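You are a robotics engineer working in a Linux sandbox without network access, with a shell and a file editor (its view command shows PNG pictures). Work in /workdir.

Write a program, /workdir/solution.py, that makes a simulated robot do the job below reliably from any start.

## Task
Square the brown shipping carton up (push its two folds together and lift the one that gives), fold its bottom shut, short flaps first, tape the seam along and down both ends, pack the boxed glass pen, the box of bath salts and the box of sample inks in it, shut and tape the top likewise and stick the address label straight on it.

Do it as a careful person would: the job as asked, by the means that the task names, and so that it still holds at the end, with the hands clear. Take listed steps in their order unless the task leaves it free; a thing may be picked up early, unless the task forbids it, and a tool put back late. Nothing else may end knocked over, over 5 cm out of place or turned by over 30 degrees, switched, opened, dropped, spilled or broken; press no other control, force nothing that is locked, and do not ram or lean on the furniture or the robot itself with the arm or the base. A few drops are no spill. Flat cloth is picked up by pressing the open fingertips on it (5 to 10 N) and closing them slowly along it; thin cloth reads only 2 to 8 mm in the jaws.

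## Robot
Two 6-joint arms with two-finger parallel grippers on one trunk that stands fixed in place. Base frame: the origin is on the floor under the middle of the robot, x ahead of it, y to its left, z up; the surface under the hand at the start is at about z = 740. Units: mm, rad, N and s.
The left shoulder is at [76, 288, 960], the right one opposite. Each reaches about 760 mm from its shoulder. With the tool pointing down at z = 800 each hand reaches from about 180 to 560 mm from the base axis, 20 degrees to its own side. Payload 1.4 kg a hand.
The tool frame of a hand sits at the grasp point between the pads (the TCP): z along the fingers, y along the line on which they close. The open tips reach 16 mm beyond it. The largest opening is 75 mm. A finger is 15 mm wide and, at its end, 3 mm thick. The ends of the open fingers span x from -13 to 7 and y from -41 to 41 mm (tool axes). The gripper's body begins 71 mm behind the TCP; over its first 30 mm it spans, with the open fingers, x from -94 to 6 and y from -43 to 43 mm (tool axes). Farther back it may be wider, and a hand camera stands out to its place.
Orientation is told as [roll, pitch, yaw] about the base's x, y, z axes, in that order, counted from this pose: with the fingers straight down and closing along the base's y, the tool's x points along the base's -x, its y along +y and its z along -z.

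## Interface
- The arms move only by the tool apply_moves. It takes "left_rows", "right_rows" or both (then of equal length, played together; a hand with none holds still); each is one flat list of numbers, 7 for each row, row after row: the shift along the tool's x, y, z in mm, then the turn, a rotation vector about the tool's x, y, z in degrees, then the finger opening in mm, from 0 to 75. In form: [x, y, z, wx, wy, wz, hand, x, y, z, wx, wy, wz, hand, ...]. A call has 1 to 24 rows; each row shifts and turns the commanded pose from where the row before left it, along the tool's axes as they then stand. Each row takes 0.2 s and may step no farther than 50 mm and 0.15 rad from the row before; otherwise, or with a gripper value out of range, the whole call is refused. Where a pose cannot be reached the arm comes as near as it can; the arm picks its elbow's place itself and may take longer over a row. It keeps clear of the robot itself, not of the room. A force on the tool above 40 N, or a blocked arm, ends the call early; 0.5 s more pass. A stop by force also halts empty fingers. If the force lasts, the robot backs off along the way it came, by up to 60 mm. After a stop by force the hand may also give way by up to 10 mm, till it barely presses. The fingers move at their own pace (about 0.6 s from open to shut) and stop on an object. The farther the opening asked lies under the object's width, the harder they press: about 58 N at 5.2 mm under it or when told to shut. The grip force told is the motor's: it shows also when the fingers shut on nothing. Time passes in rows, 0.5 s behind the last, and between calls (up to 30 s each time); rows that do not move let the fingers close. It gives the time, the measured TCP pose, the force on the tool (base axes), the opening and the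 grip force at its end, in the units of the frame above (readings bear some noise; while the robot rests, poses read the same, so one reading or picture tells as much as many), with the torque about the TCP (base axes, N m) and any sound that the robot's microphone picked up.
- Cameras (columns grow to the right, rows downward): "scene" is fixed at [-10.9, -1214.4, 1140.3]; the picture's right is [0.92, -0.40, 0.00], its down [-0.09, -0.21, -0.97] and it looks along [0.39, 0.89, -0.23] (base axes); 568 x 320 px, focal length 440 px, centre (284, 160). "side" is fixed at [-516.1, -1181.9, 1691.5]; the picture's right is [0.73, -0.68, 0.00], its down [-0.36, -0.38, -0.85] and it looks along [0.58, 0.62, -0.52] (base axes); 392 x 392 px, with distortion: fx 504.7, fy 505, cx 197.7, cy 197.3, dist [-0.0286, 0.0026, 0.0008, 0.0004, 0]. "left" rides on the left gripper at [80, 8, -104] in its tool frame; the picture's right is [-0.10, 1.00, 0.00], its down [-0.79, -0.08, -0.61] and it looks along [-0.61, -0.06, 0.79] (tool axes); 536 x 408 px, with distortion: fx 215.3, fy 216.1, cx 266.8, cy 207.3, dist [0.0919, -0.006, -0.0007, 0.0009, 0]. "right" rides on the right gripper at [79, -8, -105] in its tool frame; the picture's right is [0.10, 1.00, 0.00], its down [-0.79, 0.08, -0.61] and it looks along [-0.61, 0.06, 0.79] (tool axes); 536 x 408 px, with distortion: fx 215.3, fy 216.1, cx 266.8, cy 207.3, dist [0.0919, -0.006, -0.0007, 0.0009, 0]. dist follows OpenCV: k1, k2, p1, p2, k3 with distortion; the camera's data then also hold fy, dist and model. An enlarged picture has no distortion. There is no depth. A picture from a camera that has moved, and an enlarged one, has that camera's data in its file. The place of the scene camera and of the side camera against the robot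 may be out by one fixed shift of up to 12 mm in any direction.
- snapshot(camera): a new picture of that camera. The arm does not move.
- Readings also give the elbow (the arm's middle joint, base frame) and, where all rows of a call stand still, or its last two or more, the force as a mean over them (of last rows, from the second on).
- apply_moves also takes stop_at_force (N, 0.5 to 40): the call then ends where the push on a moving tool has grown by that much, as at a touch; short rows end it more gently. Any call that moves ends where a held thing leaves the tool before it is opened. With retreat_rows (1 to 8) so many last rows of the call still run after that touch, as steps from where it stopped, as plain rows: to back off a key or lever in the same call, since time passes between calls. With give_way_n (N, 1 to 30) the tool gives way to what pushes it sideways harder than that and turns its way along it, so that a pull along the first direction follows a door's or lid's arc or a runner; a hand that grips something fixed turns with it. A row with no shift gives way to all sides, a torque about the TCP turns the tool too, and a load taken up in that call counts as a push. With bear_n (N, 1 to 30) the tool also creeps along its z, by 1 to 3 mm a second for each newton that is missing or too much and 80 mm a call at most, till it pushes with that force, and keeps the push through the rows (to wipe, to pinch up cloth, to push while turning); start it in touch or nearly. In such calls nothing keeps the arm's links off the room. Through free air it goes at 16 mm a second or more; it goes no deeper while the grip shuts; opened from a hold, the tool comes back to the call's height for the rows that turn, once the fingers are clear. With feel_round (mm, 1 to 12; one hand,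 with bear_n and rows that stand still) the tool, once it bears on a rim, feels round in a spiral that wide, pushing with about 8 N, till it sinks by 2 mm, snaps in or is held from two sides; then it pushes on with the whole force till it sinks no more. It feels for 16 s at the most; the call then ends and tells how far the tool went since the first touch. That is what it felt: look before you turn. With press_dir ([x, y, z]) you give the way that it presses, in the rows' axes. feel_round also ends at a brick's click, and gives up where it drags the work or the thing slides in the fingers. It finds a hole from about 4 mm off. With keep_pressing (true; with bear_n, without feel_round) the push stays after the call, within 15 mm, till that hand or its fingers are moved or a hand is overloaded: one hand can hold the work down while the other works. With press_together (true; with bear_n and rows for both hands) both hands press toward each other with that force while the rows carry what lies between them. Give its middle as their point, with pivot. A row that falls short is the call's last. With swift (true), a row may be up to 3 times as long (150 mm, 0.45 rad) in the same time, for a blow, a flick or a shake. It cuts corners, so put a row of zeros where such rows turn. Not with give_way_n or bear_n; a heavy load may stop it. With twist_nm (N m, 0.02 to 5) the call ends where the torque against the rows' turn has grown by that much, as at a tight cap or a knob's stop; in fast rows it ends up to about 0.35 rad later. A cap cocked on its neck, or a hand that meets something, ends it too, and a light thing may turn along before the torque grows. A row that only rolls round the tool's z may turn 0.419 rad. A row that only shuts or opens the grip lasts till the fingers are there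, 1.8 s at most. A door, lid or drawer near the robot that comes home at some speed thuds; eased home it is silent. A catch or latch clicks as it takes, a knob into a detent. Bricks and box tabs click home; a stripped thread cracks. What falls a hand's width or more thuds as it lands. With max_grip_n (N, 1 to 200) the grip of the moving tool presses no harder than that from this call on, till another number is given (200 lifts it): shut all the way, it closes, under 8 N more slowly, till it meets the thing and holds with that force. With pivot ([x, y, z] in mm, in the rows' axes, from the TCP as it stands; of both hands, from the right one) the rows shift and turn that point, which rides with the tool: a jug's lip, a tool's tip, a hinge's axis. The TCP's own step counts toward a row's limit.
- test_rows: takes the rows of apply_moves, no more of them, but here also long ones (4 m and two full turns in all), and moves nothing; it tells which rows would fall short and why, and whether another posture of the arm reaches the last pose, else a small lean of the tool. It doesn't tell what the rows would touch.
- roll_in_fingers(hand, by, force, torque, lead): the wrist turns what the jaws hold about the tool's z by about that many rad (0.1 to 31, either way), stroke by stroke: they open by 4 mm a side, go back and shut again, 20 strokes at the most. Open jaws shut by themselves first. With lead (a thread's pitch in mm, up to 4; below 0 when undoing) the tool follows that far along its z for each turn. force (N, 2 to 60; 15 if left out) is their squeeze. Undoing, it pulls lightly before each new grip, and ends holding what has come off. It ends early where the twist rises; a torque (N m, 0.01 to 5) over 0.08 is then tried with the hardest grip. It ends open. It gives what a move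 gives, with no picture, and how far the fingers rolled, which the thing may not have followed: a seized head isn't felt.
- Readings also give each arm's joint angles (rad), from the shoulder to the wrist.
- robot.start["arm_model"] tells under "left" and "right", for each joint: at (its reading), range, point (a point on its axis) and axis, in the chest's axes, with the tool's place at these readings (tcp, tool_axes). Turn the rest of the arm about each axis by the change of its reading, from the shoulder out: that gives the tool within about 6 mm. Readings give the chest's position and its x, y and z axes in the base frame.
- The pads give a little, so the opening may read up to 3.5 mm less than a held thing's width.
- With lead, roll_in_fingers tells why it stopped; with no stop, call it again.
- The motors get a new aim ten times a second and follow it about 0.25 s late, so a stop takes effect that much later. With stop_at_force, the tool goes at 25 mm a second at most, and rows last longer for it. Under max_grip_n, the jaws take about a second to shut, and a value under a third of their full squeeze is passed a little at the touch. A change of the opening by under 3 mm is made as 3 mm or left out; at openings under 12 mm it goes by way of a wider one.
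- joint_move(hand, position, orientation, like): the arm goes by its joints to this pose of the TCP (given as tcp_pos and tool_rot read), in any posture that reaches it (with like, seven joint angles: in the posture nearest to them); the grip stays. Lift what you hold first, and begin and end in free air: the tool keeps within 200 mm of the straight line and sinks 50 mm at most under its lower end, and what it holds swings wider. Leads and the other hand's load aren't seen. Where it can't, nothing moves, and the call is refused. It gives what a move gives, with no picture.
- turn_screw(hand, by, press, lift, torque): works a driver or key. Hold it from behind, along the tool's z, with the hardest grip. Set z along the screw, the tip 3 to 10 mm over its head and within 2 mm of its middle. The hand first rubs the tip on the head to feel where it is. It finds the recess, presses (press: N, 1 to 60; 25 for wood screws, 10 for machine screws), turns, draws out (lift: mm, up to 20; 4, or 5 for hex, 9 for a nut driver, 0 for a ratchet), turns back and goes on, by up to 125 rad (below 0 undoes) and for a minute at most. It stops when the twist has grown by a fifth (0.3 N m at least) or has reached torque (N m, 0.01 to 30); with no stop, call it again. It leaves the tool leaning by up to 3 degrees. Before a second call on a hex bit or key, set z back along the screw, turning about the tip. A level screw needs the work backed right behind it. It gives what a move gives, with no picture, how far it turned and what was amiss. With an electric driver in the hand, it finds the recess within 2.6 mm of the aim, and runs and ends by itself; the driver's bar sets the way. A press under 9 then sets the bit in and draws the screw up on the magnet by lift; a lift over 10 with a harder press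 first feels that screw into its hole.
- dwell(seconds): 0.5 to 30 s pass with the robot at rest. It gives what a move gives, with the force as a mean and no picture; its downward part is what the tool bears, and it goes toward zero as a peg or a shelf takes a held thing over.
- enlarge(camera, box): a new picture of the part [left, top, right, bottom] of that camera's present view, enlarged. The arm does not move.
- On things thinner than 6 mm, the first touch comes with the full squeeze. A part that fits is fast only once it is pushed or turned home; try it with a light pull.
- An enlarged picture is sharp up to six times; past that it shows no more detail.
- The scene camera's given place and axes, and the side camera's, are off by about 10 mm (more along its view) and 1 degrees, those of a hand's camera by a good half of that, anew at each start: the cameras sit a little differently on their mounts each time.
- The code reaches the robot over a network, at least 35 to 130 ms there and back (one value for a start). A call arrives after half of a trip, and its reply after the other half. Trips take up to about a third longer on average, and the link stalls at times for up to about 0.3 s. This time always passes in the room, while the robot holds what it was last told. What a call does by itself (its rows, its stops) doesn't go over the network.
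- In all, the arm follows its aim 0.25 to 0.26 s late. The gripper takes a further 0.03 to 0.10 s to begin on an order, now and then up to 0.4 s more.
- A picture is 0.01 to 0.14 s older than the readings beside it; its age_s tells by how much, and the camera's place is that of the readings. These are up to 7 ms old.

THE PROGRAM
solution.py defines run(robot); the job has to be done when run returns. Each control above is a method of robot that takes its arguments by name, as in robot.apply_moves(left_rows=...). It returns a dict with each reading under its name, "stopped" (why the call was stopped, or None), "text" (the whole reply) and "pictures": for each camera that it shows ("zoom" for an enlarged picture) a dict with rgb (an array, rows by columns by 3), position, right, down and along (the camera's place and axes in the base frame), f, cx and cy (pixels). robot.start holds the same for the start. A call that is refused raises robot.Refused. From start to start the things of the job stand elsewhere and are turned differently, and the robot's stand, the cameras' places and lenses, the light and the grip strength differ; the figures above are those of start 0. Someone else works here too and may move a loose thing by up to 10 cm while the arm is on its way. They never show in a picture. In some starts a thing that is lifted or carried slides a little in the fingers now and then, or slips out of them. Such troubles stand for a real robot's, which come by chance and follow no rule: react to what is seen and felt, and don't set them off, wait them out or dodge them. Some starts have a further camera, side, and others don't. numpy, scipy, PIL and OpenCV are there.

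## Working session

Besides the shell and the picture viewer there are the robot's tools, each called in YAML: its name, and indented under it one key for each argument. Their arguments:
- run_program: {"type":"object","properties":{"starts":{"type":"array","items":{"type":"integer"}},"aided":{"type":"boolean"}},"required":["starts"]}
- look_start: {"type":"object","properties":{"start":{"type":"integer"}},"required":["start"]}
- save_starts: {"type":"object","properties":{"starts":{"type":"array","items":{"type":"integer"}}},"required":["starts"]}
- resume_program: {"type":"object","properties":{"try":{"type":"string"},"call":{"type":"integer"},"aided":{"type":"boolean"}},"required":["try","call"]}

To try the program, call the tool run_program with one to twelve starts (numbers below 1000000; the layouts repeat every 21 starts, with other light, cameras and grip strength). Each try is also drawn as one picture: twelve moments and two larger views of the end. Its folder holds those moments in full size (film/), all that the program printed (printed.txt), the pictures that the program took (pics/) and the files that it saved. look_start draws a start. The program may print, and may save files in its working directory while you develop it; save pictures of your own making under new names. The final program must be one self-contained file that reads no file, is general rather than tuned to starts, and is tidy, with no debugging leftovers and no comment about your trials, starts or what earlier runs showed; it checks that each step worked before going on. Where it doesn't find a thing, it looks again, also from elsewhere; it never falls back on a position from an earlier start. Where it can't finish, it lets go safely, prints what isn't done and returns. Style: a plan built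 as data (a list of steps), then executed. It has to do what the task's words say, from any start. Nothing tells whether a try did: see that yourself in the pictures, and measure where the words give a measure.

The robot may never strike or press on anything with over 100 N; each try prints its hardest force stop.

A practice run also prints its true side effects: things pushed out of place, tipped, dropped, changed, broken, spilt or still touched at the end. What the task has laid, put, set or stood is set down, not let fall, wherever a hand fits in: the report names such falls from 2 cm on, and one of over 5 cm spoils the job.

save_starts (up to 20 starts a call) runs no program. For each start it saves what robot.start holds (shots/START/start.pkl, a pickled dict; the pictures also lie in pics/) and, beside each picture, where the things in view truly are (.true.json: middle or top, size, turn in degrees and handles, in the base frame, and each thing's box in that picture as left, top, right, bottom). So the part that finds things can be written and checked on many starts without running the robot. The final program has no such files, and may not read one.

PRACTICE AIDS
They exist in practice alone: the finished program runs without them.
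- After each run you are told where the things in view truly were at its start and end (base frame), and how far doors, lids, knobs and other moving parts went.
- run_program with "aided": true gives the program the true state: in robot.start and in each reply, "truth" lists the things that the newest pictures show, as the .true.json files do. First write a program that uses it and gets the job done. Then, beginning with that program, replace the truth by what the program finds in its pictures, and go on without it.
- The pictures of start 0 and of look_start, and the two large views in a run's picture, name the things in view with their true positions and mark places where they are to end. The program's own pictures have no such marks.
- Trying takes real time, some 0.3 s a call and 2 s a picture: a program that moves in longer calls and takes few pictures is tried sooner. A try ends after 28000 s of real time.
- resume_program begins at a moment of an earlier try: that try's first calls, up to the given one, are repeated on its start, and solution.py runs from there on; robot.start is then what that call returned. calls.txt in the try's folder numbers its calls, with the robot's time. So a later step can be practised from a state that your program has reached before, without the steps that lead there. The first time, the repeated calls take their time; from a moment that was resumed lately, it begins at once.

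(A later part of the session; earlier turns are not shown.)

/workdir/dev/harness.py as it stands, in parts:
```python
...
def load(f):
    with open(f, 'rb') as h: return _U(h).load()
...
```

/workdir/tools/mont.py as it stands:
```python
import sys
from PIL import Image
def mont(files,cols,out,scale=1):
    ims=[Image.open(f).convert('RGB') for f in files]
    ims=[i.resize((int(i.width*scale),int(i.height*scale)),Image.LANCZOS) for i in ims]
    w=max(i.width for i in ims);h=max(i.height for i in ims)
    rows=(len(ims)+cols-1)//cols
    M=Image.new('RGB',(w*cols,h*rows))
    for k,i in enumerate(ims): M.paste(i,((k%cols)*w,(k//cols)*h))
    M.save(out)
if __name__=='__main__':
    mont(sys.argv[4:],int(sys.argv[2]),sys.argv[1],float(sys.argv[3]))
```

```bash
cd /workdir; cat src/rig.py; cat dev/harness.py exp/common.py
```

```text
# ----------------------------------------------------------------------------------------------------------------------
# Moving and looking
# ----------------------------------------------------------------------------------------------------------------------

TRUNK = [Box(pose(), [-200, -400, 800], [118, 400, 896]), Box(pose(), [-110, -45, 800], [-10, 45, 1800])]


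def joint_line(a, b, step=0.04):
    return np.linspace(a, b, 2 + int(np.abs(b - a).max() / step))[1:]


class Rig:
    """Both arms, their cameras and the things that they must keep clear of."""

    def __init__(self, robot):
        self.robot = robot
        self.left, self.right = self.arms = [Arm(name, robot.start) for name in HANDS]
        self.obstacles = {}
        self.random = np.random.default_rng(0)

    def other(self, arm):
        return self.right if arm is self.left else self.left

    def call(self, name, **arguments):
        reply = getattr(self.robot, name)(**arguments)
        if "left_tcp_pos" in reply:
            for arm in self.arms:
                arm.read(reply)
        return reply

    def look(self, arm, at=None, span=None):
        """A picture of the hand's camera, or one enlarged to so many mm around a point."""
        if at is None:
            picture = Picture(self.call("snapshot", camera=arm.name)["pictures"][arm.name])
        else:
            seen = apply(inv(arm.tool @ arm.camera), at)
            (u, v), half = arm.lens.project(seen)[0], np.clip(arm.lens.focal[0] * span / 2 / seen[2], 34, 200)
            u, v = np.clip(u, 1.3 * half, arm.lens.width - 1.3 * half), np.clip(v, half, arm.lens.height - half)
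            box = [int(k) for k in (u - 1.3 * half, v - half, u + 1.3 * half, v + half)]
            picture = Picture(self.call("enlarge", camera=arm.name, box=box)["pictures"]["zoom"])
        return self.placed(arm, picture)

    def placed(self, arm, picture):
        picture.arm, picture.bent, picture.tool = arm, arm.bent, arm.tool
        picture.frame, picture.own = picture.tool @ arm.camera, arm.own_mask(picture)
        other = self.other(arm)
        centres, radii = other.balls(other.q)
        picture.blockers = np.column_stack([centres[0], radii])
        grey = picture.find_grey()
        picture.grey = arm.grey = arm.grey if grey is None else grey
        return picture

    def play(self, paths, pushes=None, **options):
        """Moves arms through rows of joint angles, together. Tells whether they went all the way."""
        count, pushes = max(len(path) for path in paths.values()), pushes or {}
        rows = {arm: [] for arm in paths}
        for k in range(count):
            aims = {}
            for arm, path in paths.items():
                q = path[min(k, len(path) - 1)]
                arm.way = np.where(np.abs(q - arm.goal) > 1e-3, np.sign(q - arm.goal), arm.way)
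                if arm in pushes:
                    arm.push = pushes[arm][min(k, len(pushes[arm]) - 1)]
                arm.goal, aims[arm] = q, arm.aim(q)
            parts = 1 + int(max(max(np.divide(gap(arm.sent, aims[arm]), (49, 8.4))) for arm in paths))
            for arm in paths:
                start = arm.sent
                for part in range(parts):
                    aim = blend(start, aims[arm], (part + 1) / parts)
                    step, arm.sent = inv(arm.sent) @ aim, aim
                    rows[arm].append([*step[:3, 3], *np.degrees(logm(step[:3, :3])), arm.grip])
        total = len(next(iter(rows.values())))
        for first in range(0, total, 24):
            batch = {arm.name + "_rows": np.ravel(rows[arm][first:first + 24]).tolist() for arm in paths}
            reply = self.call("apply_moves", **batch, **options)
            if reply["stopped"] or "out of reach" in reply["text"]:
                for arm in paths:
                    arm.resume()
                return False
        return True

    def settle(self, *arms, within=1.2, at=TIP, rounds=4):
        """Corrects the aims until the tools have come to where they are wanted."""
        for _ in range(rounds):
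            off = [arm for arm in arms if np.linalg.norm(apply(arm.tool, at) - apply(arm.target, at)) > within
                   or gap(arm.tool, arm.target)[1] > 0.7 * within]
            if not off:
                return
            for arm in off:
                error = arm.goal - arm.q
                error[np.abs(error) < 1e-3] = 0
                arm.lead = np.clip(arm.lead + 0.9 * error, -0.35, 0.35)
                arm.way = np.where(error != 0, np.sign(error), arm.way)
            self.play({arm: [arm.goal] for arm in off})

    def fingers(self, openings, **options):
        for arm, opening in openings.items():
            arm.grip = float(opening)
        return self.play({arm: [arm.goal] * 4 for arm in openings}, **options)

    def straight(self, goals, step=25.0, degrees=6.0, **options):
        """Moves tools along straight lines, each to a pose or through a list of poses."""
        paths = {}
        for arm, poses in goals.items():
            paths[arm] = arm.follow(line([arm.target] + list(np.reshape(poses, (-1, 4, 4))), step, degrees))
            if paths[arm] is None:
                raise Trouble(f"the {arm.name} arm cannot follow its way")
        return self.play(paths, **options)

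    def clearance(self, arm, qs, ignore=(), grip=None, other=None):
        """For rows of joint angles, how near the arm and its load come to anything.

        The other arm counts where it stands, or at the given angles; ignore names obstacles, "table" or "arm"."""
        centres, radii = arm.balls(qs, grip)
        room = np.full(len(centres), 200.0)
        if "table" not in ignore:
            room = np.minimum(room, (centres[..., 2] - radii - TABLE).min(axis=1))
        for box in TRUNK:
            room = np.minimum(room, (box.distance(centres[:, 4:]) - radii[4:]).min(axis=1))
        shoulder = np.linalg.norm(centres[:, 14:, None] - centres[:, None, :4], axis=-1) - radii[14:, None] - radii[:4]
        room = np.minimum(room, shoulder.min(axis=(1, 2)))
        for name, boxes in self.obstacles.items():
            if name not in ignore:
                for box in boxes:
                    room = np.minimum(room, (box.distance(centres) - radii).min(axis=1))
        if "arm" not in ignore:
            partner = self.other(arm)
            theirs, their_radii = partner.balls(partner.goal if other is None else other)
            squares = ((centres ** 2).sum(-1)[:, :, None] + (theirs ** 2).sum(-1)[:, None]
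                       - 2 * centres @ theirs.transpose(0, 2, 1))
            apart = np.sqrt(np.maximum(squares, 0)) - radii[:, None] - their_radii
            room = np.minimum(room, apart.min(axis=(1, 2)) - 8)
        return room

    def choose(self, arm, ways, costs=0.0, ignore=("arm",), room=4.0, grip=None, others=None):
        """Of several rows of poses, the one that is best to follow: its number, its joint angles and its score."""
        qs, slack = arm.sweeps(ways)
        scores = np.where(slack >= 0, 40 * np.minimum(slack, 0.25) - costs, -np.inf)
        best = (None, None, -np.inf)
        for k in np.argsort(-scores):
            if scores[k] + 10 <= best[2] or scores[k] == -np.inf:
                break
            free = self.clearance(arm, qs[k], ignore, grip, others).min()
            if free >= room and scores[k] + min(free, 25) * 0.4 > best[2]:
                best = (k, qs[k], scores[k] + min(free, 25) * 0.4)
        return best

    def route(self, arm, goal, ignore=(), margin=22.0):
        """A way through free air from where the arm stands to these joint angles, or None."""
        start = arm.goal
        ends = np.array([start, goal])
        near_ends = np.minimum(self.clearance(arm, ends, ignore) - 2, margin)
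        weight = np.array([1.0, 1, 0.8, 0.5, 0.4, 0.25])

        def free(a, b):
            qs = joint_line(a, b)
            away = np.abs((qs[:, None] - ends) * weight).sum(axis=2)
            return (self.clearance(arm, qs, ignore) >= np.minimum(margin, (near_ends + 40 * away).min(axis=1))).all()

        def grow(tree, towards, reach):
            nodes, parents = tree
            k = np.argmin((((np.array(nodes) - towards) * weight) ** 2).sum(axis=1))
            distance = np.linalg.norm((towards - nodes[k]) * weight)
            new = nodes[k] + (towards - nodes[k]) * min(1, reach / max(distance, 1e-9))
            if not free(nodes[k], new):
                return None
            nodes.append(new)
            parents.append(k)
            return new

        def branch(tree):
            k, nodes = len(tree[0]) - 1, []
            while k >= 0:
                nodes.append(tree[0][k])
                k = tree[1][k]
            return nodes

        way = [start, goal] if free(start, goal) else None
        trees = [([start], [-1]), ([goal], [-1])]
        for n in range(1500):
            if way:
                break
            towards = blend_angles(start, goal, self.random.random()) + self.random.normal(0, 0.25 + n / 1200, 6) / np.sqrt(weight)
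            new = grow(trees[n % 2], np.clip(towards, arm.chain.low, arm.chain.high), self.random.uniform(0.08, 0.5))
            if new is not None and grow(trees[1 - n % 2], new, 9) is not None:
                way = branch(trees[0])[::-1] + branch(trees[1])[1:]
        if not way:
            return None
        if len(way) > 2:
            way = [start] + [q for a, b in zip(way, way[1:]) for q in joint_line(a, b, 0.2)]
            for _ in range(40):
                i, j = np.sort(self.random.integers(0, len(way), 2))
                if j > i + 1 and free(way[i], way[j]):
                    way = way[:i + 1] + list(joint_line(way[i], way[j], 0.2)) + way[j + 1:]
        return np.array([q for a, b in zip(way, way[1:]) for q in joint_line(a, b, 0.02)])

    def travel(self, arm, goal, ignore=(), pace=1.0):
        """Takes the arm through free air to a pose or to joint angles."""
        if np.ndim(goal) == 2:
            (q,), (good,) = arm.reach(goal)
            if not good:
                (q,), (good,) = arm.postures(goal)
            if not good:
                raise Trouble(f"a pose is out of the {arm.name} arm's reach")
            goal = q
        for _ in range(3):
            way = self.route(arm, goal, ignore)
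            if way is None:
                break
            tools = arm.chain.motions(np.vstack([arm.goal, way]))[:, 5] @ arm.chain.tool
            lengths = [max(np.divide(gap(a, b), (38, 6.8))) for a, b in zip(tools, tools[1:])]
            lengths = np.maximum(lengths, np.abs(np.diff(np.vstack([arm.goal, way]), axis=0)).max(axis=1) / 0.16) / pace
            marks = np.r_[0, np.cumsum(lengths)]
            stops = np.linspace(0, marks[-1], 2 + int(marks[-1]))[1:]
            rows = np.column_stack([np.interp(stops, marks, column) for column in np.vstack([arm.goal, way]).T])
            arm.push = np.zeros(6)
            if self.play({arm: rows}):
                return
        raise Trouble(f"the {arm.name} arm finds no free way")


def blend_angles(a, b, s):
    return a + s * (b - a)
# ---- development harness (never part of the final program) ----
import pickle, os, sys, time, traceback, io
np.set_printoptions(suppress=True, linewidth=220, precision=1)
class _P(pickle.Pickler):
    def persistent_id(self, o):
        if isinstance(o, type) and globals().get(o.__name__) is o and o.__module__ == __name__: return ('cls', o.__name__)
        if isinstance(o, Tap): return ('tap', '')
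    def reducer_override(self, o):
        c = type(o)
        if globals().get(c.__name__) is c and c.__module__ == __name__ and not isinstance(o, BaseException):
            d = dict(o.__dict__)
            if c is Picture:
                d = {k: v for k, v in d.items() if k not in ('colour','tint','warmth')}; d['rgb'] = d['rgb'].astype(np.uint8)
            return object.__new__, (c,), d
        return NotImplemented
class _U(pickle.Unpickler):
    def persistent_load(self, p): return globals()[p[1]] if p[0] == 'cls' else globals().get('TAP')
def _fix(self, d):
    self.__dict__.update(d); self.rgb = self.rgb.astype(np.float32)
Picture.__setstate__ = _fix
def dump(o, f):
    with open(f, 'wb') as h: _P(h).dump(o)
def load(f):
    with open(f, 'rb') as h: return _U(h).load()
SHORT = lambda n: n.replace('brown shipping carton', 'c').replace(' flap', '').replace('box of ', '').replace('boxed glass ', '').replace(' ', '_')
class Tap:
    def __init__(s, robot):
        s.robot = robot; s.start = robot.start; s.Refused = robot.Refused; s.n = 0; s.truth = {}; s.log = []; s.see(robot.start); s.verbose = True
    def see(s, r):
        for t in r.get('truth') or []: s.truth[SHORT(t['name'])] = dict(t, n=s.n)
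    def __getattr__(s, name):
        def f(**kw):
            r = getattr(s.robot, name)(**kw); s.n += 1; s.see(r)
            extra = [l for l in r['text'].split('\n') if not l.startswith(('time', 'left_', 'right_', 'chest', 'left joints', 'right joints', 'taken')) and 'of its own' not in l]
            if extra or r['stopped']: print('  >>', s.n, r['stopped'] or '', [e[:200] for e in extra])
            s.log.append(dict(n=s.n, name=name, r={k: v for k, v in r.items() if k not in ('pictures', 'text')}))
            return r
        return f
def hinges():
    t = TAP.truth; g = lambda k: ('%4.0f' % t[k]['now'] + ('' if t[k]['n'] == TAP.n else '?')) if k in t else '   -'
    c = t.get('c', {})
    return 'walls' + g('c_right_wall') + g('c_back_wall') + g('c_left_wall') + ' bot(l,r,f,b)' + ''.join(g(f'c_{k}_bottom') for k in ('left', 'right', 'front', 'back')) + ' top' + ''.join(g(f'c_{k}_top') for k in ('left', 'right', 'front', 'back')) + f" c{c.get('centre')} yaw {c.get('yaw')} tilt {c.get('tilt')}" + ('' if c.get('n') == TAP.n else '?')
def show(*arms, tag=''):
    for a in arms:
        print(TAP.n, tag, a.name[0], 'tip', apply(a.tool, TIP), 'err', apply(a.tool, TIP) - apply(a.target, TIP), 'dq', np.degrees(a.q - a.goal), 'F', a.force, 'w', a.width)
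def scene(name, cam='scene', at=None, span=500):
    p = Picture(TAP.start['pictures'][cam]) if cam in TAP.start.get('pictures', {}) else TAP.cams[cam]
    if at is None: d = TAP.snapshot(camera=cam)['pictures'][cam]
    else:
        c = apply(inv(p.read), at); u, v = p.project(c)[0]; hh = min(p.focal[0] * span / 2 / c[2], p.height / 2); hw = min(hh * p.width / p.height, p.width / 2)
        u = np.clip(u, hw, p.width - hw); v = np.clip(v, hh, p.height - hh)
        d = TAP.enlarge(camera=cam, box=[int(u - hw), int(v - hh), int(u + hw), int(v + hh)])['pictures']['zoom']
    cv2.imwrite(f'v{TAP.n:04d}_{name}.png', d['rgb'][..., ::-1])
def checkpoint(job, name):
    dump(dict(job=job, n=TAP.n, truth=TAP.truth, cams=TAP.cams), f'ck_{TAP.n:04d}_{name}.pkl'); print('CHECKPOINT', TAP.n, name)
def begin(robot, resume=None):
    global TAP
    TAP = Tap(robot)
    if resume:
        import glob
        d = load(sorted(glob.glob('/workdir/runs/' + resume))[-1]); TAP.n = d['n']; TAP.truth = d['truth']; TAP.cams = d['cams']; TAP.see(robot.start)
        return d['job']
    TAP.cams = {c: Picture(p) for c, p in robot.start['pictures'].items()}
def draw(im, pic, segs, col, scale=1):
    for a, b in segs:
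        P = np.linspace(a, b, 10); P = P[P[:, 2] > 10]
        if len(P) > 1: cv2.polylines(im, [(((pic.project(P) + .5) * scale - .5) * 16).round().astype(np.int32)], False, col, 1, cv2.LINE_AA, 4)
def sheet(tiles, cols, out='/tmp/m.png'):
    h = max(t.shape[0] for t in tiles); w = max(t.shape[1] for t in tiles)
    M = np.zeros((h * ((len(tiles) + cols - 1) // cols), w * cols, 3), np.uint8)
    for k, t in enumerate(tiles): M[k // cols * h:k // cols * h + t.shape[0], k % cols * w:k % cols * w + t.shape[1]] = t
    cv2.imwrite(out, M[..., ::-1])
class Job: pass
def truth_obstacles(rig, board_x):
    t=TAP.truth
    for k in ('pen','bath_salts','sample_inks','red_tape_gun','label_feeder'):
        if k in t:
            s=np.array(t[k]['size']); rig.obstacles[k]=[Box(pose(t[k]['centre'],rot(Z,t[k]['yaw'])),-s/2,s/2)]
    rig.obstacles['board']=[Box(pose([board_x,-200,TABLE],rot(Y,20)),[0,-300,0],[200,300,320])]
def park(rig,arm):
    rig.travel(arm,np.array([-0.5,-0.2,1.9,1.2,1.57,0]))
def calibrate(job,views=7):
    rig=job.rig; cal=job.cal=Calibration(rig)
    for a in rig.arms[::-1]:
        p=Picture(rig.robot.start['pictures'][a.name]); print('mount',a.find_mount(p)); cal.add(rig.placed(a,p))
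    for a in rig.arms[::-1]:
        park(rig,rig.other(a))
        for k in range(views):
            rig.travel(a,cal.next_view(a)); ok=cal.add(rig.look(a)); print(a.name,ok,round(cal.misfit,2),cal.places)
        print(a.errors)
```

```bash
cd /workdir; cat src/cam.py src/fit.py src/calib.py; cat exp/e3.py; cat runs/006_start4/printed.txt | head -60
```

```text
# ----------------------------------------------------------------------------------------------------------------------
# Pictures, and fitting models to them
# ----------------------------------------------------------------------------------------------------------------------

TINTS = {"card": ([0.22, 0.30], [0.09, 0.12]), "table": ([0, 0], [0.07, 0.09])}


class Picture:
    """One picture with its lens. Points are given in the camera's frame: x right, y down, z ahead."""

    def __init__(self, data):
        self.rgb = np.asarray(data["rgb"], np.float32)
        self.height, self.width = self.rgb.shape[:2]
        self.focal = np.array([data["f"], data.get("fy", data["f"])])
        self.centre = np.array([data["cx"], data["cy"]]) - 0.5
        self.dist = np.array(data.get("dist", np.zeros(5)), float)
        self.read = pose(data["position"], axes(data["along"], data["right"]))
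        self.frame = self.read

    def project(self, points):
        points = np.atleast_2d(points)
        xy = points[:, :2] / np.maximum(points[:, 2:], 1.0)
        xy *= np.minimum(1, 2.2 / np.maximum(np.linalg.norm(xy, axis=1, keepdims=True), 1e-9))
        x, y = xy.T
        k1, k2, p1, p2, k3 = self.dist
        r2 = x * x + y * y
        radial = 1 + r2 * (k1 + r2 * (k2 + r2 * k3))
        bent = np.column_stack([x * radial + 2 * p1 * x * y + p2 * (r2 + 2 * x * x),
                                y * radial + p1 * (r2 + 2 * y * y) + 2 * p2 * x * y])
        return bent * self.focal + self.centre

    def rays(self, pixels):
        matrix = np.array([[self.focal[0], 0, self.centre[0]], [0, self.focal[1], self.centre[1]], [0, 0, 1]])
        stop = (cv2.TERM_CRITERIA_COUNT, 20, 0)
        xy = cv2.undistortPointsIter(np.asarray(pixels, float).reshape(-1, 1, 2), matrix, self.dist, None, None, stop)
        return np.column_stack([xy.reshape(-1, 2), np.ones(len(xy))])

    def inside(self, pixels, border=2):
        return ((pixels >= border) & (pixels <= [self.width - 1 - border, self.height - 1 - border])).all(axis=-1)

    def pixels(self, points):
        """Where points of the base frame appear."""
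        points = np.asarray(points, float)
        return self.project(apply(inv(self.frame), points.reshape(-1, 3))).reshape(points.shape[:-1] + (2,))

    def on_plane(self, pixels, height):
        """The points of a level plane that these pixels show."""
        rays = self.rays(pixels) @ self.frame[:3, :3].T
        return self.frame[:3, 3] + rays * ((height - self.frame[2, 3]) / np.minimum(rays[:, 2], -1e-3))[:, None]

    def covered(self, points, pixels):
        """Which points of the camera's frame are hidden by the hand or by the other arm."""
        u, v = np.clip(pixels.round().astype(int), 0, [self.width - 1, self.height - 1]).T
        balls = apply(inv(self.frame), self.blockers[:, :3])
        rays = points / np.linalg.norm(points, axis=1, keepdims=True)
        depth = np.clip(rays @ balls.T, 0, np.linalg.norm(points, axis=1, keepdims=True))
        aside = (balls ** 2).sum(axis=1) - 2 * depth * (rays @ balls.T) + depth ** 2
        return self.own[v, u] | (aside < (self.blockers[:, 3] + 3) ** 2).any(axis=1)

    def shows(self, points):
        """Which points of the base frame are in view."""
        seen = apply(inv(self.frame), np.reshape(points, (-1, 3)))
        pixels = self.project(seen)
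        return (self.inside(pixels) & (seen[:, 2] > 15) & ~self.covered(seen, pixels)).reshape(np.shape(points)[:-1])

    def find_grey(self):
        """The colour of the bare table, or None where too little of it is in view."""
        v, u = np.mgrid[2:self.height:5, 2:self.width:5].reshape(2, -1)
        x, y, _ = self.on_plane(np.column_stack([u, v]), TABLE).T
        colours = np.log(cv2.blur(self.rgb, (5, 5))[v, u] + 4)
        tints = -np.diff(colours, axis=1)
        bare = (x > 250) & (x < 750) & (np.abs(y + 150) < 650) & ~self.own[v, u] & (colours.mean(axis=1) > 4.2)
        bare &= (np.abs(tints[:, 0] - 0.02) < 0.13) & (np.abs(tints[:, 1] - 0.08) < 0.17)
        return np.exp(np.median(colours[bare], axis=0)) if bare.sum() > 400 else None

    @cached_property
    def colour(self):
        """The picture in units of the table's colour."""
        return ((self.rgb + 4) / self.grey).astype(np.float32)

    @cached_property
    def tint(self):
        """The logarithms of red over green and of green over blue."""
        return -np.diff(np.log(cv2.GaussianBlur(self.colour, (0, 0), 0.8)), axis=2)

    @cached_property
    def warmth(self):
        return self.colour[..., 0] - self.colour[..., 2]

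    def like(self, material):
        """How much each pixel has this material's tint, from 0 to 1."""
        centre, spread = TINTS[material]
        return np.exp(-0.5 * ((((self.tint - centre) / spread) ** 2).sum(axis=2)) ** 2).astype(np.float32)


def sample(image, pixels):
    return map_coordinates(image, [pixels[..., 1], pixels[..., 0]], order=1, mode="nearest")
def solve(residuals, x, sigma, centre=None, scale=1.0, rounds=6):
    """Robust least squares with a Gaussian prior. Gives the solution and its covariance."""
    x, sigma = np.array(x, float), np.asarray(sigma, float)
    centre = np.zeros(len(x)) if centre is None else np.asarray(centre, float)
    steps = np.diag(np.minimum(sigma, 1.0) * 1e-3)
    for _ in range(rounds):
        r = residuals(x)
        jac = np.column_stack([(residuals(x + s) - r) / s.max() for s in steps])
        step = np.zeros(len(x))
        for _ in range(5):
            weight = 1 / (1 + ((r + jac @ step) / scale) ** 2) / scale ** 2 / 4
            normal = jac.T @ (jac * weight[:, None]) + np.diag(sigma ** -2.0)
            step = -np.linalg.solve(normal, jac.T @ (weight * r) + (x - centre) / sigma ** 2)
        x += step
        if np.abs(step).max() < 0.02:
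            break
    return x, np.linalg.inv(normal)


def along(segments, spacing):
    """Evenly spread places on line segments, as segment numbers and fractions."""
    counts = np.maximum(2, np.linalg.norm(segments[:, 1] - segments[:, 0], axis=1) / spacing).astype(int)
    return np.repeat(np.arange(len(segments)), counts), np.concatenate([(np.arange(n) + 0.5) / n for n in counts])


class Edges:
    """Where the edges of a model are found in a picture.

    Segments are given in the camera's frame. With sign 1 the feature is higher on the right of a segment
    as the picture shows it, with -1 on its left, with 0 on either side."""

    def __init__(self, picture, feature, segments, search, least, sign=1, spacing=5.0, hidden=None):
        self.picture = picture
        index, part = along(segments, spacing)
        a, b = segments[index, 0], segments[index, 1]
        points = a + part[:, None] * (b - a)
        pixels = picture.project(points)
        tangent = picture.project(points + 0.01 * (b - a)) - pixels
        tangent /= np.linalg.norm(tangent, axis=1, keepdims=True) + 1e-9
        normal = tangent[:, ::-1] * [-1, 1]
        seen = picture.inside(pixels, 4) & (points[:, 2] > 15)
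        if hasattr(picture, "own"):
            seen &= ~picture.covered(points, pixels)
        if hidden is not None:
            seen &= ~hidden(points, index)
        offsets = np.arange(-search - 1.5, search + 1.6, 0.5)
        line = pixels[:, None] + offsets[None, :, None] * normal[:, None]
        profile = sum(sample(feature, line + k * tangent[:, None]) for k in (-1.2, 0, 1.2)) / 3
        slope = gaussian_filter1d(profile, 1.4, axis=1, order=1) * 2
        sign = np.broadcast_to(sign, len(segments))[index, None]
        slope = np.where(sign == 0, np.abs(slope), slope * sign)
        slope[~picture.inside(line)] = 0
        peak = (slope[:, 3:-3] >= slope[:, 2:-4]) & (slope[:, 3:-3] >= slope[:, 4:-2])
        score = np.minimum(slope[:, 3:-3], 4 * least) + 0.05 * slope[:, 3:-3]
        j = np.argmax(peak * score * (1 - 0.4 * np.abs(offsets[3:-3]) / search), axis=1) + 3
        k = np.arange(len(j))
        before, here, after = slope[k, j - 1], slope[k, j], slope[k, j + 1]
        shift = offsets[j] + 0.25 * np.clip((before - after) / np.minimum(before - 2 * here + after, -1e-6), -1, 1)
        found = seen & (here > least) & peak[k, j - 3]
        self.expected = np.bincount(index[seen], minlength=len(segments))
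        self.index, self.part, self.normal = index[found], part[found], normal[found]
        self.pixels = (pixels + shift[:, None] * normal)[found]

    def residuals(self, segments):
        a, b = segments[self.index, 0], segments[self.index, 1]
        pixels = self.picture.project(a + self.part[:, None] * (b - a)) if len(a) else self.pixels
        return ((pixels - self.pixels) * self.normal).sum(axis=1)

    def support(self, segments, within=1.0):
        """For each segment, how many of its places lie on an edge."""
        return np.bincount(self.index[np.abs(self.residuals(segments)) < within], minlength=len(self.expected))


def chain_of(points):
    points = np.asarray(points, float)
    return np.stack([points[:-1], points[1:]], axis=1)
# ----------------------------------------------------------------------------------------------------------------------
# Finding the flat carton, and calibrating the arms on it
# ----------------------------------------------------------------------------------------------------------------------

LENGTH, WIDTH, HEIGHT, FLAP, BOARD = 230.0, 150.0, 111.0, 76.0, 3.5


def flat_outline():
    """The upper face's edges of the flat carton, clockwise from above, about the middle of its lower long wall."""
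    def edge(*corners):
        return [[x, y, min(12.5, 7 + (x + 115) * 5.5 / 150)] for x, y in corners]
    half = [edge((-111.6, 52), (-111.6, 128)), edge((-111.6, 128), (32, 128)), edge((38, 131.4), (261.8, 131.4)),
            edge((261.8, 131.4), (261.8, 55.5)), edge((32, 128), (32, 55.5)), edge((38, 55.5), (38, 131.4))]
    return np.vstack([half, np.array(half)[:, ::-1] * [1, -1, 1]])


FLAT_OUTLINE = flat_outline()
FLAT_MIDDLE = np.array([75.0, 0, 10])


def spot_flat_carton(picture, near=None):
    """Searches a picture for the flat carton. Gives its frame and how well it fits, from 0 to 1."""
    cell = 5.0
    xs, ys = np.meshgrid(np.arange(0, 900, cell), np.arange(-800, 450, cell))
    points = np.stack([xs, ys, np.full_like(xs, TABLE + 10)], axis=-1)
    card = sample(picture.like("card"), picture.pixels(points))
    votes = ((2 * card - 1) * picture.shows(points)).astype(np.float32)
    u, v = np.meshgrid(*[np.arange(-56, 57) * cell] * 2)
    best = (-1, None)
    for yaw in np.arange(-130, -49, 2.0):
        local = np.abs(np.stack([u, v], axis=-1) @ rot(Z, yaw)[:2, :2]) - [187, 130]
        outside = local.max(axis=-1)
        kernel = np.where(outside < 0, 1 + 2.0 * (outside > -25), -3.0 * (outside < 25)).astype(np.float32)
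        score = cv2.filter2D(votes, -1, kernel / np.abs(kernel).sum(), borderType=cv2.BORDER_CONSTANT)
        allowed = (xs > 230) & (xs < 720) if near is None else np.hypot(xs - near[0], ys - near[1]) < 130
        k = np.argmax(np.where(allowed, score, -1))
        if score.flat[k] > best[0]:
            best = (score.flat[k], flat(xs.flat[k], ys.flat[k], yaw) @ pose(-FLAT_MIDDLE * [1, 1, 0]))
    return best[1], best[0]


def outline_edges(picture, view, search):
    return Edges(picture, picture.warmth, apply(view, FLAT_OUTLINE), search, 0.04, spacing=6)


def fit_flat_carton(picture, frame):
    """Lays the flat carton's outline on a picture. Gives its edges and its pose for the camera, or None."""
    start, x = inv(picture.frame) @ frame, np.zeros(6)
    middle = pose(FLAT_MIDDLE)
    for search, scale in ((16, 3), (10, 2), (6, 1), (3, 0.5), (2, 0.4)):
        outline = lambda x: apply(start @ middle @ twist(x) @ inv(middle), FLAT_OUTLINE)
        edges = outline_edges(picture, start @ middle @ twist(x) @ inv(middle), search)
        if search > 8:
            keep = edges.index % 6 < 4
            edges.index, edges.part, edges.normal, edges.pixels = (a[keep] for a in (edges.index, edges.part, edges.normal, edges.pixels))
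        if len(edges.index) < 40:
            return None
        x, _ = solve(lambda x: edges.residuals(outline(x)), x, [20, 20, 12, 3, 3, 4], scale=scale)
    support = edges.support(outline(x))
    if support.sum() < 0.7 * edges.expected.sum() or (support >= 5).sum() < 7:
        return None
    return edges, start @ middle @ twist(x) @ inv(middle)


class Calibration:
    """Finds the errors of both arms, and where the flat carton lies, from pictures of it."""

    def __init__(self, rig):
        self.rig, self.views, self.places = rig, [], []

    def camera(self, arm, bent, errors):
        return arm.base(errors) @ arm.motors.forward(bent + np.radians(errors[:6])) @ arm.mount @ twist(errors[11:])

    def add(self, picture):
        """Takes a picture in, if it shows the carton well enough."""
        fit = fit_flat_carton(picture, self.carton) if self.places else None
        if fit is None:
            frame, score = spot_flat_carton(picture)
            fit = fit_flat_carton(picture, frame) if score > 0.35 else None
        if fit is None:
            return False
        seen = picture.frame @ fit[1]
        known = sum(view[0].arm is picture.arm for view in self.views) >= 2
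        if not self.places or np.linalg.norm(apply(seen, FLAT_MIDDLE) - apply(self.carton, FLAT_MIDDLE)) > (14 if known else 40):
            self.places.append([seen[0, 3], seen[1, 3], heading(seen[:, 0])])
        self.views.append((picture, fit[0], len(self.places) - 1))
        self.update()
        return True

    @property
    def carton(self):
        return flat(*self.places[-1])

    def update(self):
        n, arms = len(ERROR_SPREAD), self.rig.arms

        def residuals(arm, x):
            result = [np.zeros(0)]
            for picture, edges, place in self.views:
                if picture.arm is arm:
                    view = inv(self.camera(arm, picture.bent, x[:n])) @ flat(*x[n + 3 * place:n + 3 * place + 3])
                    result.append(edges.residuals(apply(view, FLAT_OUTLINE))[::2])
            return np.concatenate(result)

        cache = {}

        def both(x):
            parts = []
            for k, arm in enumerate(arms):
                own = np.r_[x[k * n:(k + 1) * n], x[2 * n:]]
                key = (k, own.tobytes())
                if key not in cache:
                    cache[key] = residuals(arm, own)
                parts.append(cache[key])
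            return np.concatenate(parts)

        x = np.concatenate([arm.errors for arm in arms] + self.places)
        sigma = np.r_[ERROR_SPREAD, ERROR_SPREAD, [100.0] * (3 * len(self.places))]
        centre = np.r_[np.zeros(2 * n), x[2 * n:]]
        for scale in (5, 1.5):
            x, covariance = solve(both, x, sigma, centre, scale, rounds=2)
        self.misfit = np.median(np.abs(both(x)))
        self.places = list(x[2 * n:].reshape(-1, 3))
        for k, arm in enumerate(arms):
            arm.calibrate(x[k * n:(k + 1) * n])
        for picture, _, _ in self.views:
            picture.frame = self.camera(picture.arm, picture.bent, picture.arm.errors)

    def next_view(self, arm):
        """The free posture from which another picture of the carton tells most about this arm."""
        def slopes(bent):
            here = self.camera(arm, bent, arm.errors)
            moves = [inv(here) @ self.camera(arm, bent, arm.errors + 0.01 * step) for step in np.diag(ERROR_SPREAD)]
            return np.array([np.r_[m[:3, 3], np.degrees(logm(m[:3, :3])) / 0.25] for m in moves]).T * 100

        known = np.eye(len(ERROR_SPREAD))
        for picture, _, _ in self.views:
            if picture.arm is arm:
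                known += slopes(picture.bent).T @ slopes(picture.bent)
        random, middle = self.rig.random, apply(self.carton, FLAT_MIDDLE)
        eyes = random.uniform([180, middle[1] - 230, 940], [600, middle[1] + 280, 1130], (500, 3))
        goals = [aimed(arm, eye, middle + random.normal(0, 20, 3), random.uniform(-110, 110), 14) for eye in eyes]
        qs, good = arm.postures(goals)
        qs = qs[good]
        qs = qs[self.rig.clearance(arm, qs) > 40]
        best = (-1, None)
        for q in qs[:60]:
            corners = apply(inv(arm.chain.forward(q) @ arm.camera) @ self.carton, FLAT_OUTLINE.reshape(-1, 3))
            pixels = arm.lens.project(corners)
            if (arm.lens.inside(pixels) & (pixels[:, 1] < 290)).mean() > 0.8:
                jac = slopes(q - np.radians(arm.errors[:6]))
                best = max(best, (np.linalg.slogdet(known + jac.T @ jac)[1], q), key=lambda b: b[0])
        return best[1]


def aimed(arm, eye, at, roll=0.0, above=20.0):
    """The tool's pose that puts its camera at the eye, with a point so many degrees above the picture's middle."""
    sight = unit(np.asarray(at, float) - eye)
    ahead = unit((np.asarray(at, float) - arm.chain.points[0]) * [1, 1, 0]) + 0.6 * Z
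    return pose(eye, axes(sight, np.cross(ahead, sight)) @ rot(Z, roll) @ rot(X, -above)) @ inv(arm.camera)
def run(robot):
    job=begin(robot,'005*/ck_0037*'); square(job)
def square(job):
    rig=job.rig; L,R=rig.arms; C=job.C; ex,ey=C[:3,0],C[:3,1]
    rig.fingers({L:0,R:0})
    def hand(p,tilt): # tip at p (carton frame); leaning by tilt toward +x of the carton
        r=rot(ex,pitch[tilt>0])@axes(-Z*np.cos(np.radians(tilt))+ex*np.sin(np.radians(tilt)),-ey); return pose(apply(C,p)-r@TIP,r)
    pitch={}
    for a,t,pts in ((L,25,[[-135,0,70],[-116,0,0]]),(R,-45,[[285,0,60],[260,0,0],[230,0,100],[70,0,140]])):
        ways=[]
        for p in range(-20,41,5): pitch[t>0]=p; ways.append([hand(q,t) for q in pts])
        k,q,sc=rig.choose(a,ways,0.1*np.abs(np.arange(-20,41,5)),ignore=('arm','table')); pitch[t>0]=-20+5*k; print(pitch,q,sc)
    rig.travel(L,hand([-135,0,70],25)); rig.travel(R,hand([285,0,60],-45)); rig.settle(L,R); show(L,R)
    rig.straight({L:hand([-130,0,6],25),R:hand([282,0,7],-45)}); rig.settle(L,R); show(L,R)
    for z in (2,0,-2,-4):
        rig.straight({L:hand([-130,0,z],25),R:hand([282,0,z+1],-45)}); show(L,R)
    rig.straight({L:hand([-118,0,0],25),R:hand([270,0,1],-45)}); show(L,R); print(hinges())
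    rig.straight({L:hand([-116,0,0],25),R:hand([258,0,1],-45)},step=3); show(L,R); scene('in',at=apply(C,[75,0,50])); print(hinges())
    def tip(th):
        a=np.radians(th); edge=np.array([115+150*np.cos(a)+3.5*np.sin(a),0,3.5+150*np.sin(a)-3.5*np.cos(a)])
        return edge+[-3,0,-9]+np.clip((th-30)/60,0,1)*np.array([8,0,0])
    for a,b in ((5,15),(15,40),(40,70),(70,90),(90,110)):
        rig.straight({R:[hand(tip(t),-45) for t in np.linspace(a,b,8)]}); show(L,R); scene(f'th{b}',at=apply(C,[75,0,50])); print(hinges())
    for a,b in ((110,90),(90,70),(70,50)):
        rig.straight({R:[hand(tip(t),-45) for t in np.linspace(a,b,5)]}); show(L,R); print(hinges())
    rig.straight({R:shifted(R.target,ex*60+Z*40)}); scene('rel',at=apply(C,[75,0,50])); print(hinges())
    rig.call('dwell',seconds=10); print(hinges())
{True: np.int64(0)} [[0.7 0.5 2.  0.3 1.3 1. ]
 [0.7 0.7 2.  0.1 1.3 1. ]] 16.722793114509415
{True: np.int64(0), False: np.int64(35)} [[-0.6  1.   1.2  1.4  0.7 -1.3]
 [-0.6  1.1  1.4  1.1  0.7 -1.3]
 [-0.5  0.8  1.5  1.2  0.7 -1.2]
 [-0.2  0.3  2.1  0.6  0.6 -0.6]] 9.238784003721978
42  l tip [321.9 -15.2 810. ] err [-0.4  0.6  0. ] dq [-0.  -0.2  0.3 -0.1  0.1  0.2] F [0.  0.3 2. ] w 0.0
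42  r tip [ 423.3 -423.2  799.3] err [-0.   0.3 -0.7] dq [ 0.   0.1 -0.  -0.   0.   0.1] F [ 5.5 -6.5 -1.8] w 0.0
47  l tip [323.2 -20.7 745.3] err [-0.3 -0.  -0.7] dq [ 0.1  0.   0.  -0.1  0.2  0.1] F [ 1.9 -2.2 -2.4] w 0.0
47  r tip [ 422.3 -420.   747.5] err [-0.4  0.6  0.5] dq [-0.1 -0.1  0.2  0.  -0.2  0.1] F [-0.6  0.3  1. ] w 0.0
48  l tip [323.9 -20.4 743.3] err [0.4 0.3 1.3] dq [ 0.1 -0.4  0.3 -0.1  0.5  0.4] F [-0.1  0.9  2.9] w 0.0
48  r tip [ 423.  -420.5  743.5] err [0.4 0.1 0.5] dq [-0.  -0.2  0.3 -0.3 -0.2  0.2] F [-7.   5.6  3.2] w 0.0
49  l tip [323.7 -20.1 740.9] err [0.2 0.5 0.9] dq [ 0.1 -0.4  0.3 -0.1  0.5  0.4] F [0.2 1.6 2.7] w 0.0
49  r tip [ 422.9 -420.4  743.3] err [0.3 0.2 2.3] dq [-0.  -0.4  0.2  0.  -0.2  0.2] F [-3.5  2.5  2.7] w 0.0
50  l tip [324.  -20.4 741. ] err [0.5 0.2 3. ] dq [ 0.1 -0.7  0.3  0.2  0.5  0.4] F [-0.3  2.3  5. ] w 0.0
50  r tip [ 423.5 -420.8  743.1] err [ 0.8 -0.2  4.1] dq [-0.  -0.5  0.   0.3 -0.2  0.2] F [-4.2  3.3  2.4] w 0.0
51  l tip [323.4 -20.9 741. ] err [-0.1 -0.3  5. ] dq [ 0.2 -1.   0.2  0.6  0.5  0.4] F [-1.1  2.3  4.6] w 0.0
51  r tip [ 423.5 -420.8  743.1] err [ 0.8 -0.2  6.1] dq [-0.  -0.8  0.1  0.5 -0.2  0.2] F [-4.3  3.4  4.5] w 0.0
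52  l tip [323.4 -28.2 743.1] err [-2.9  4.1  3.1] dq [-0.1 -1.   0.6  1.2  0.3  0.1] F [-3.8  4.4  2. ] w 0.0
52  r tip [ 422.6 -417.7  743.4] err [ 2.8 -8.8  2.4] dq [-0.9 -0.  -1.   0.2 -0.1 -0.3] F [ 3.6 -7.6  0.3] w 0.0
walls   2 178   2 bot(l,r,f,b)   0  -0   0   0 top   0  -0   0   0? c[353.0, -154.0, 742.0] yaw -77.0 tilt 0
53  l tip [326.1 -30.4 740.9] err [-0.8  3.9  0.9] dq [-0.2 -0.5  0.4  0.6  0.2 -0.1] F [-2.5  3.7  1.8] w 0.0
53  r tip [ 419.8 -407.2  743.5] err [  2.9 -10.    2.5] dq [-1.1  0.1 -1.2  0.4 -0.  -0.4] F [ 2.4 -6.5 -0.3] w 0.0
walls   2 178   2 bot(l,r,f,b)   0  -0   0   0 top   0  -0   0   0? c[353.0, -154.0, 742.0] yaw -77.0 tilt 0
55  l tip [325.4 -30.9 740.9] err [-1.4  3.3  0.9] dq [-0.1 -0.5  0.4  0.6  0.2 -0.1] F [-3.4  3.   2.1] w 0.0
55  r tip [ 414.5 -397.6  766.2] err [-2.3 -0.6 -3.7] dq [-0.3  0.5  0.3 -0.3 -0.1 -0. ] F [ 4.  -5.2 -3.6] w 0.0
walls   2 178   2 bot(l,r,f,b)   0  -0   0   0 top   0  -0   0   0? c[353.0, -152.0, 742.0] yaw -77.0 tilt 0
57  l tip [325.8 -31.2 741. ] err [-1.1  3.   1. ] dq [-0.1 -0.5  0.4  0.5  0.2 -0.1] F [-2.7  2.5  2.5] w 0.0
57  r tip [ 410.2 -372.6  826. ] err [-0.  -2.1 -2.2] dq [-0.3  0.5 -0.2 -0.1  0.   0. ] F [ 4.8 -4.8 -1.8] w 0.0
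walls   2 178   2 bot(l,r,f,b)   0  -0   0   0 top   0  -0   0   0? c[353.0, -152.0, 742.0] yaw -77.0 tilt 0
59  l tip [326.1 -31.5 741.3] err [-0.8  2.8  1.3] dq [-0.1 -0.5  0.3  0.5  0.2 -0.1] F [-3.   2.4  2.2] w 0.0
59  r tip [ 396.1 -314.8  873.1] err [-0.  -1.1 -1.2] dq [-0.2  0.4 -0.2  0.1 -0.   0.1] F [ 5.7 -5.2 -1.1] w 0.0
walls   2 178   2 bot(l,r,f,b)   0  -0   0   0 top   0  -0   0   0? c[353.0, -152.0, 742.0] yaw -77.0 tilt 0
61  l tip [326.1 -31.5 741.3] err [-0.8  2.8  1.3] dq [-0.1 -0.5  0.3  0.5  0.2 -0.1] F [-1.5  3.8  2.2] w 0.0
61  r tip [ 384.3 -268.6  883.6] err [-0.2 -1.9 -0.9] dq [-0.4  0.2  0.   0.  -0.1  0. ] F [ 2.9 -3.6 -0.3] w 0.0
walls   2 178   2 bot(l,r,f,b)   0  -0   0   0 top   0  -0?   0   0 c[353.0, -152.0, 742.0] yaw -77.0 tilt 0
63  l tip [325.4 -32.  741.2] err [-1.4  2.2  1.2] dq [-0.  -0.5  0.3  0.5  0.2 -0.1] F [-1.8  2.4  1.8] w 0.0
63  r tip [ 371.9 -217.8  877. ] err [-0.2 -1.1  0.3] dq [-0.4  0.2 -0.   0.2 -0.4 -0.2] F [ 2.2 -3.5 -1. ] w 0.0
walls   2 178   2 bot(l,r,f,b)   0  -0   0   0 top   0  -0?   0   0 c[353.0, -152.0, 742.0] yaw -77.0 tilt 0
65  l tip [325.3 -31.8 740.9] err [-1.6  2.4  0.9] dq [-0.  -0.4  0.3  0.5  0.2 -0.1] F [-1.7  3.   2.1] w 0.0
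65  r tip [ 383.8 -265.4  884.9] err [-0.7  1.3  0.4] dq [ 0.1  0.1 -0.1  0.3 -0.2 -0. ] F [-2.5  3.1 -0.3] w 0.0
walls   2 178   2 bot(l,r,f,b)   0  -0   0   0 top   0  -0?   0   0 c[353.0, -152.0, 742.0] yaw -77.0 tilt 0
66  l tip [325.9 -32.4 741.3] err [-1.   1.8  1.3] dq [-0.  -0.4  0.2  0.5  0.2 -0.1] F [-3.1  2.6  3.2] w 0.0
66  r tip [ 396.8 -312.6  874. ] err [ 0.7  1.1 -0.2] dq [ 0.   0.3 -0.1  0.1 -0.5 -0.1] F [-3.8  3.9  0.1] w 0.0
walls   2 178   2 bot(l,r,f,b)   0  -0   0   0 top   0  -0   0   0? c[353.0, -152.0, 742.0] yaw -77.0 tilt 0
67  l tip [325.9 -32.4 741.3] err [-1.   1.8  1.3] dq [-0.  -0.4  0.2  0.5  0.2 -0.1] F [-1.1  3.   2.4] w 0.0
67  r tip [ 406.5 -353.   846.4] err [ 0.3  1.3 -0.8] dq [ 0.   0.1  0.2 -0.3 -0.4  0.1] F [-2.8  4.1  0.8] w 0.0
walls   2 178   2 bot(l,r,f,b)   0  -0   0   0 top   0  -0   0   0? c[353.0, -152.0, 742.0] yaw -77.0 tilt 0
Traceback (most recent call last):
  File "solution.py", line 1067, in run
    job=begin(robot,'005*/ck_0037*'); square(job)
                                      ~~~~~~^^^^^
  File "solution.py", line 1091, in square
    rig.straight({R:shifted(R.target,ex*60+Z*40)}); scene('rel',at=apply(C,[75,0,50])); print(hinges())
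    ~~~~~~~~~~~~^^^^^^^^^^^^^^^^^^^^^^^^^^^^^^^^^^
  File "solution.py", line 691, in straight
```

View /workdir/start0/pics/000_side.png

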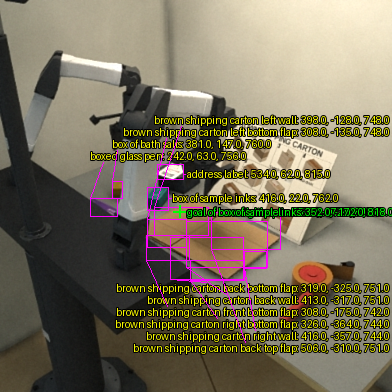

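```bash
cd /workdir; ls runs/004_start8 runs/004_start8/pics | head -80; ls pics | head -50; ls runs/006_start4
```

```text
runs/004_start8:
calls.txt
film
film.png
log.pkl
pics
printed.txt
solution.py
views.pkl

runs/004_start8/pics:
000_left.json
000_left.png
000_right.json
000_right.png
000_scene.json
000_scene.png
000_side.json
000_side.png
003_right.json
003_right.png
005_right.json
005_right.png
008_right.json
008_right.png
010_right.json
010_right.png
013_right.json
013_right.png
015_right.json
015_right.png
017_right.json
017_right.png
019_right.json
019_right.png
022_right.json
022_right.png
025_right.json
025_right.png
027_right.json
027_right.png
030_right.json
030_right.png
032_right.json
032_right.png
034_right.json
034_right.png
037_right.json
037_right.png
039_right.json
039_right.png
042_right.json
042_right.png
043_zoom.json
043_zoom.png
045_right.json
045_right.png
046_zoom.json
046_zoom.png
051_left.json
051_left.png
053_left.json
053_left.png
055_left.json
055_left.png
058_left.json
058_left.png
060_left.json
060_left.png
063_left.json
063_left.png
065_left.json
065_left.png
067_left.json
067_left.png
070_left.json
070_left.png
072_left.json
072_left.png
075_left.json
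calls.txt
film
film.png
pics
printed.txt
solution.py
v0054_in.png
v0056_th15.png
v0058_th40.png
v0060_th70.png
v0062_th90.png
v0064_th110.png
```

```bash
cd /workdir; python3 tools/mont.py /tmp/m.png 2 1.3 runs/004_start8/pics/042_right.png runs/004_start8/pics/043_zoom.png runs/004_start8/pics/045_right.png runs/004_start8/pics/046_zoom.png; ls runs/004_start8/pics | tail -20; cat tools/lib.py; python3 -c "
import json
d=json.load(open('shots/4/pics/000_scene.true.json')) if __import__('os').path.exists('shots/4/pics/000_scene.true.json') else None
print(d)
"; ls shots/4 shots/4/pics
```

```text
065_left.json
065_left.png
067_left.json
067_left.png
070_left.json
070_left.png
072_left.json
072_left.png
075_left.json
075_left.png
077_left.json
077_left.png
080_left.json
080_left.png
082_left.json
082_left.png
085_left.json
085_left.png
087_left.json
087_left.png
import pickle,sys,glob,json,os
for _f in open('/workdir/src/ORDER').read().split(): exec(compile(open('/workdir/src/'+_f).read(),_f,'exec'))
exec(open('/workdir/dev/harness.py').read())
class FakeRobot:
    class Refused(Exception): pass
    def __init__(s,n): s.start=pickle.load(open(f'/workdir/shots/{n}/start.pkl','rb'))
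def truth_of(n):
    return {SHORT(t['name']):t for f in glob.glob(f'/workdir/shots/{n}/pics/*.true.json') for t in json.load(open(f))['things']}
{'time_s': 0.0, 'things': [{'name': 'brown shipping carton', 'centre': [353.0, -154.0, 742.0], 'size': [230.0, 111.0, 4.0], 'yaw': -77.0, 'tilt': 0, 'foot_top_z': [740.0, 743.0]}, {'name': 'boxed glass pen', 'centre': [313.0, 116.0, 756.0], 'size': [200.0, 44.0, 33.0], 'yaw': 73.0, 'tilt': 0, 'foot_top_z': [740.0, 773.0], 'box': [177, 148, 197, 191]}, {'name': 'brown shipping carton inside', 'top': [305.0, -165.0, 818.0], 'size': [218.0, 138.0], 'yaw': -77.0}, {'name': 'box of bath salts', 'centre': [478.0, 219.0, 760.0], 'size': [100.0, 55.0, 40.0], 'yaw': -14.0, 'tilt': 0, 'foot_top_z': [740.0, 780.0], 'box': [212, 134, 250, 156]}, {'name': 'box of sample inks', 'centre': [436.0, 91.0, 762.0], 'size': [80.0, 52.0, 45.0], 'yaw': -161.0, 'tilt': 0, 'foot_top_z': [740.0, 785.0], 'box': [217, 146, 254, 175]}, {'name': 'address label', 'centre': [581.0, 65.0, 815.0], 'size': [76.0, 114.0, 0.0], 'yaw': -85.0, 'tilt': 0, 'foot_top_z': [814.0, 816.0], 'box': [263, 128, 314, 143]}, {'name': 'brown shipping carton left wall', 'centre': [344.0, -115.0, 748.0], 'moves': 'turns', 'axis': [-0.98, -0.22, 0.0], 'pivot': [361.0, -188.0, 749.0], 'now': 2.0, 'shut_open': [90.0, 0.0], 'box': [194, 188, 275, 225]}, {'name': 'brown shipping carton front bottom flap', 'centre': [262.0, -175.0, 742.0], 'handles': [[224.0, -145.0, 742.0]], 'moves': 'turns', 'axis': [-0.22, 0.98, 0.0], 'pivot': [299.0, -167.0, 742.0], 'now': 0.0, 'shut_open': [90.0, 0.0], 'box': [173, 220, 231, 263]}, {'name': 'brown shipping carton back wall', 'centre': [386.0, -301.0, 751.0], 'moves': 'turns', 'axis': [-0.98, -0.22, 0.0], 'pivot': [411.0, -413.0, 749.0], 'now': 178.0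, 'shut_open': [90.0, 0.0], 'box': [234, 207, 367, 282]}, {'name': 'brown shipping carton left bottom flap', 'centre': [257.0, -135.0, 748.0], 'handles': [[233.0, -165.0, 749.0]], 'moves': 'turns', 'axis': [0.22, -0.98, 0.03], 'pivot': [294.0, -127.0, 748.0], 'now': 0.0, 'shut_open': [90.0, 0.0], 'box': [167, 201, 235, 239]}, {'name': 'brown shipping carton back bottom flap', 'centre': [295.0, -321.0, 751.0], 'handles': [[274.0, -364.0, 751.0]], 'moves': 'turns', 'axis': [0.22, -0.98, 0.0], 'pivot': [332.0, -313.0, 751.0], 'now': 0.0, 'shut_open': [90.0, 0.0], 'box': [201, 226, 320, 302]}, {'name': 'brown shipping carton front top flap', 'centre': [445.0, -134.0, 742.0], 'handles': [[474.0, -127.0, 742.0]], 'moves': 'turns', 'axis': [0.22, -0.98, 0.0], 'pivot': [407.0, -142.0, 742.0], 'now': 0.0, 'shut_open': [90.0, 0.0]}, {'name': 'brown shipping carton left top flap', 'centre': [432.0, -95.0, 748.0], 'handles': [[461.0, -89.0, 748.0]], 'moves': 'turns', 'axis': [-0.22, 0.98, -0.03], 'pivot': [395.0, -104.0, 748.0], 'now': 0.0, 'shut_open': [90.0, 0.0], 'box': [236, 179, 302, 208]}, {'name': 'brown shipping carton right wall', 'centre': [395.0, -340.0, 744.0], 'moves': 'turns', 'axis': [-0.98, -0.22, 0.0], 'pivot': [378.0, -266.0, 743.0], 'now': 2.0, 'shut_open': [90.0, 0.0], 'box': [322, 257, 365, 283]}, {'name': 'brown shipping carton back top flap', 'centre': [478.0, -280.0, 751.0], 'handles': [[507.0, -273.0, 751.0]], 'moves': 'turns', 'axis': [-0.22, 0.98, 0.0], 'pivot': [440.0, -288.0, 751.0], 'now': 0.0, 'shut_open': [90.0, 0.0], 'box': [280, 197, 391, 253]}, {'name': 'brown shipping carton right bottom flap', 'centre': [307.0, -359.0, 744.0], 'handles': [[273.0, -343.0, 744.0]], 'moves': 'turns', 'axis': [-0.22, 0.98, -0.03], 'pivot': [344.0, -351.0, 744.0], 'now':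 -0.0, 'shut_open': [90.0, 0.0], 'box': [229, 262, 321, 304]}]}
shots/4:
pics
start.pkl

shots/4/pics:
000_left.json
000_left.png
000_left.true.json
000_right.json
000_right.png
000_right.true.json
000_scene.json
000_scene.png
000_scene.true.json
000_side.json
000_side.png
000_side.true.json
```

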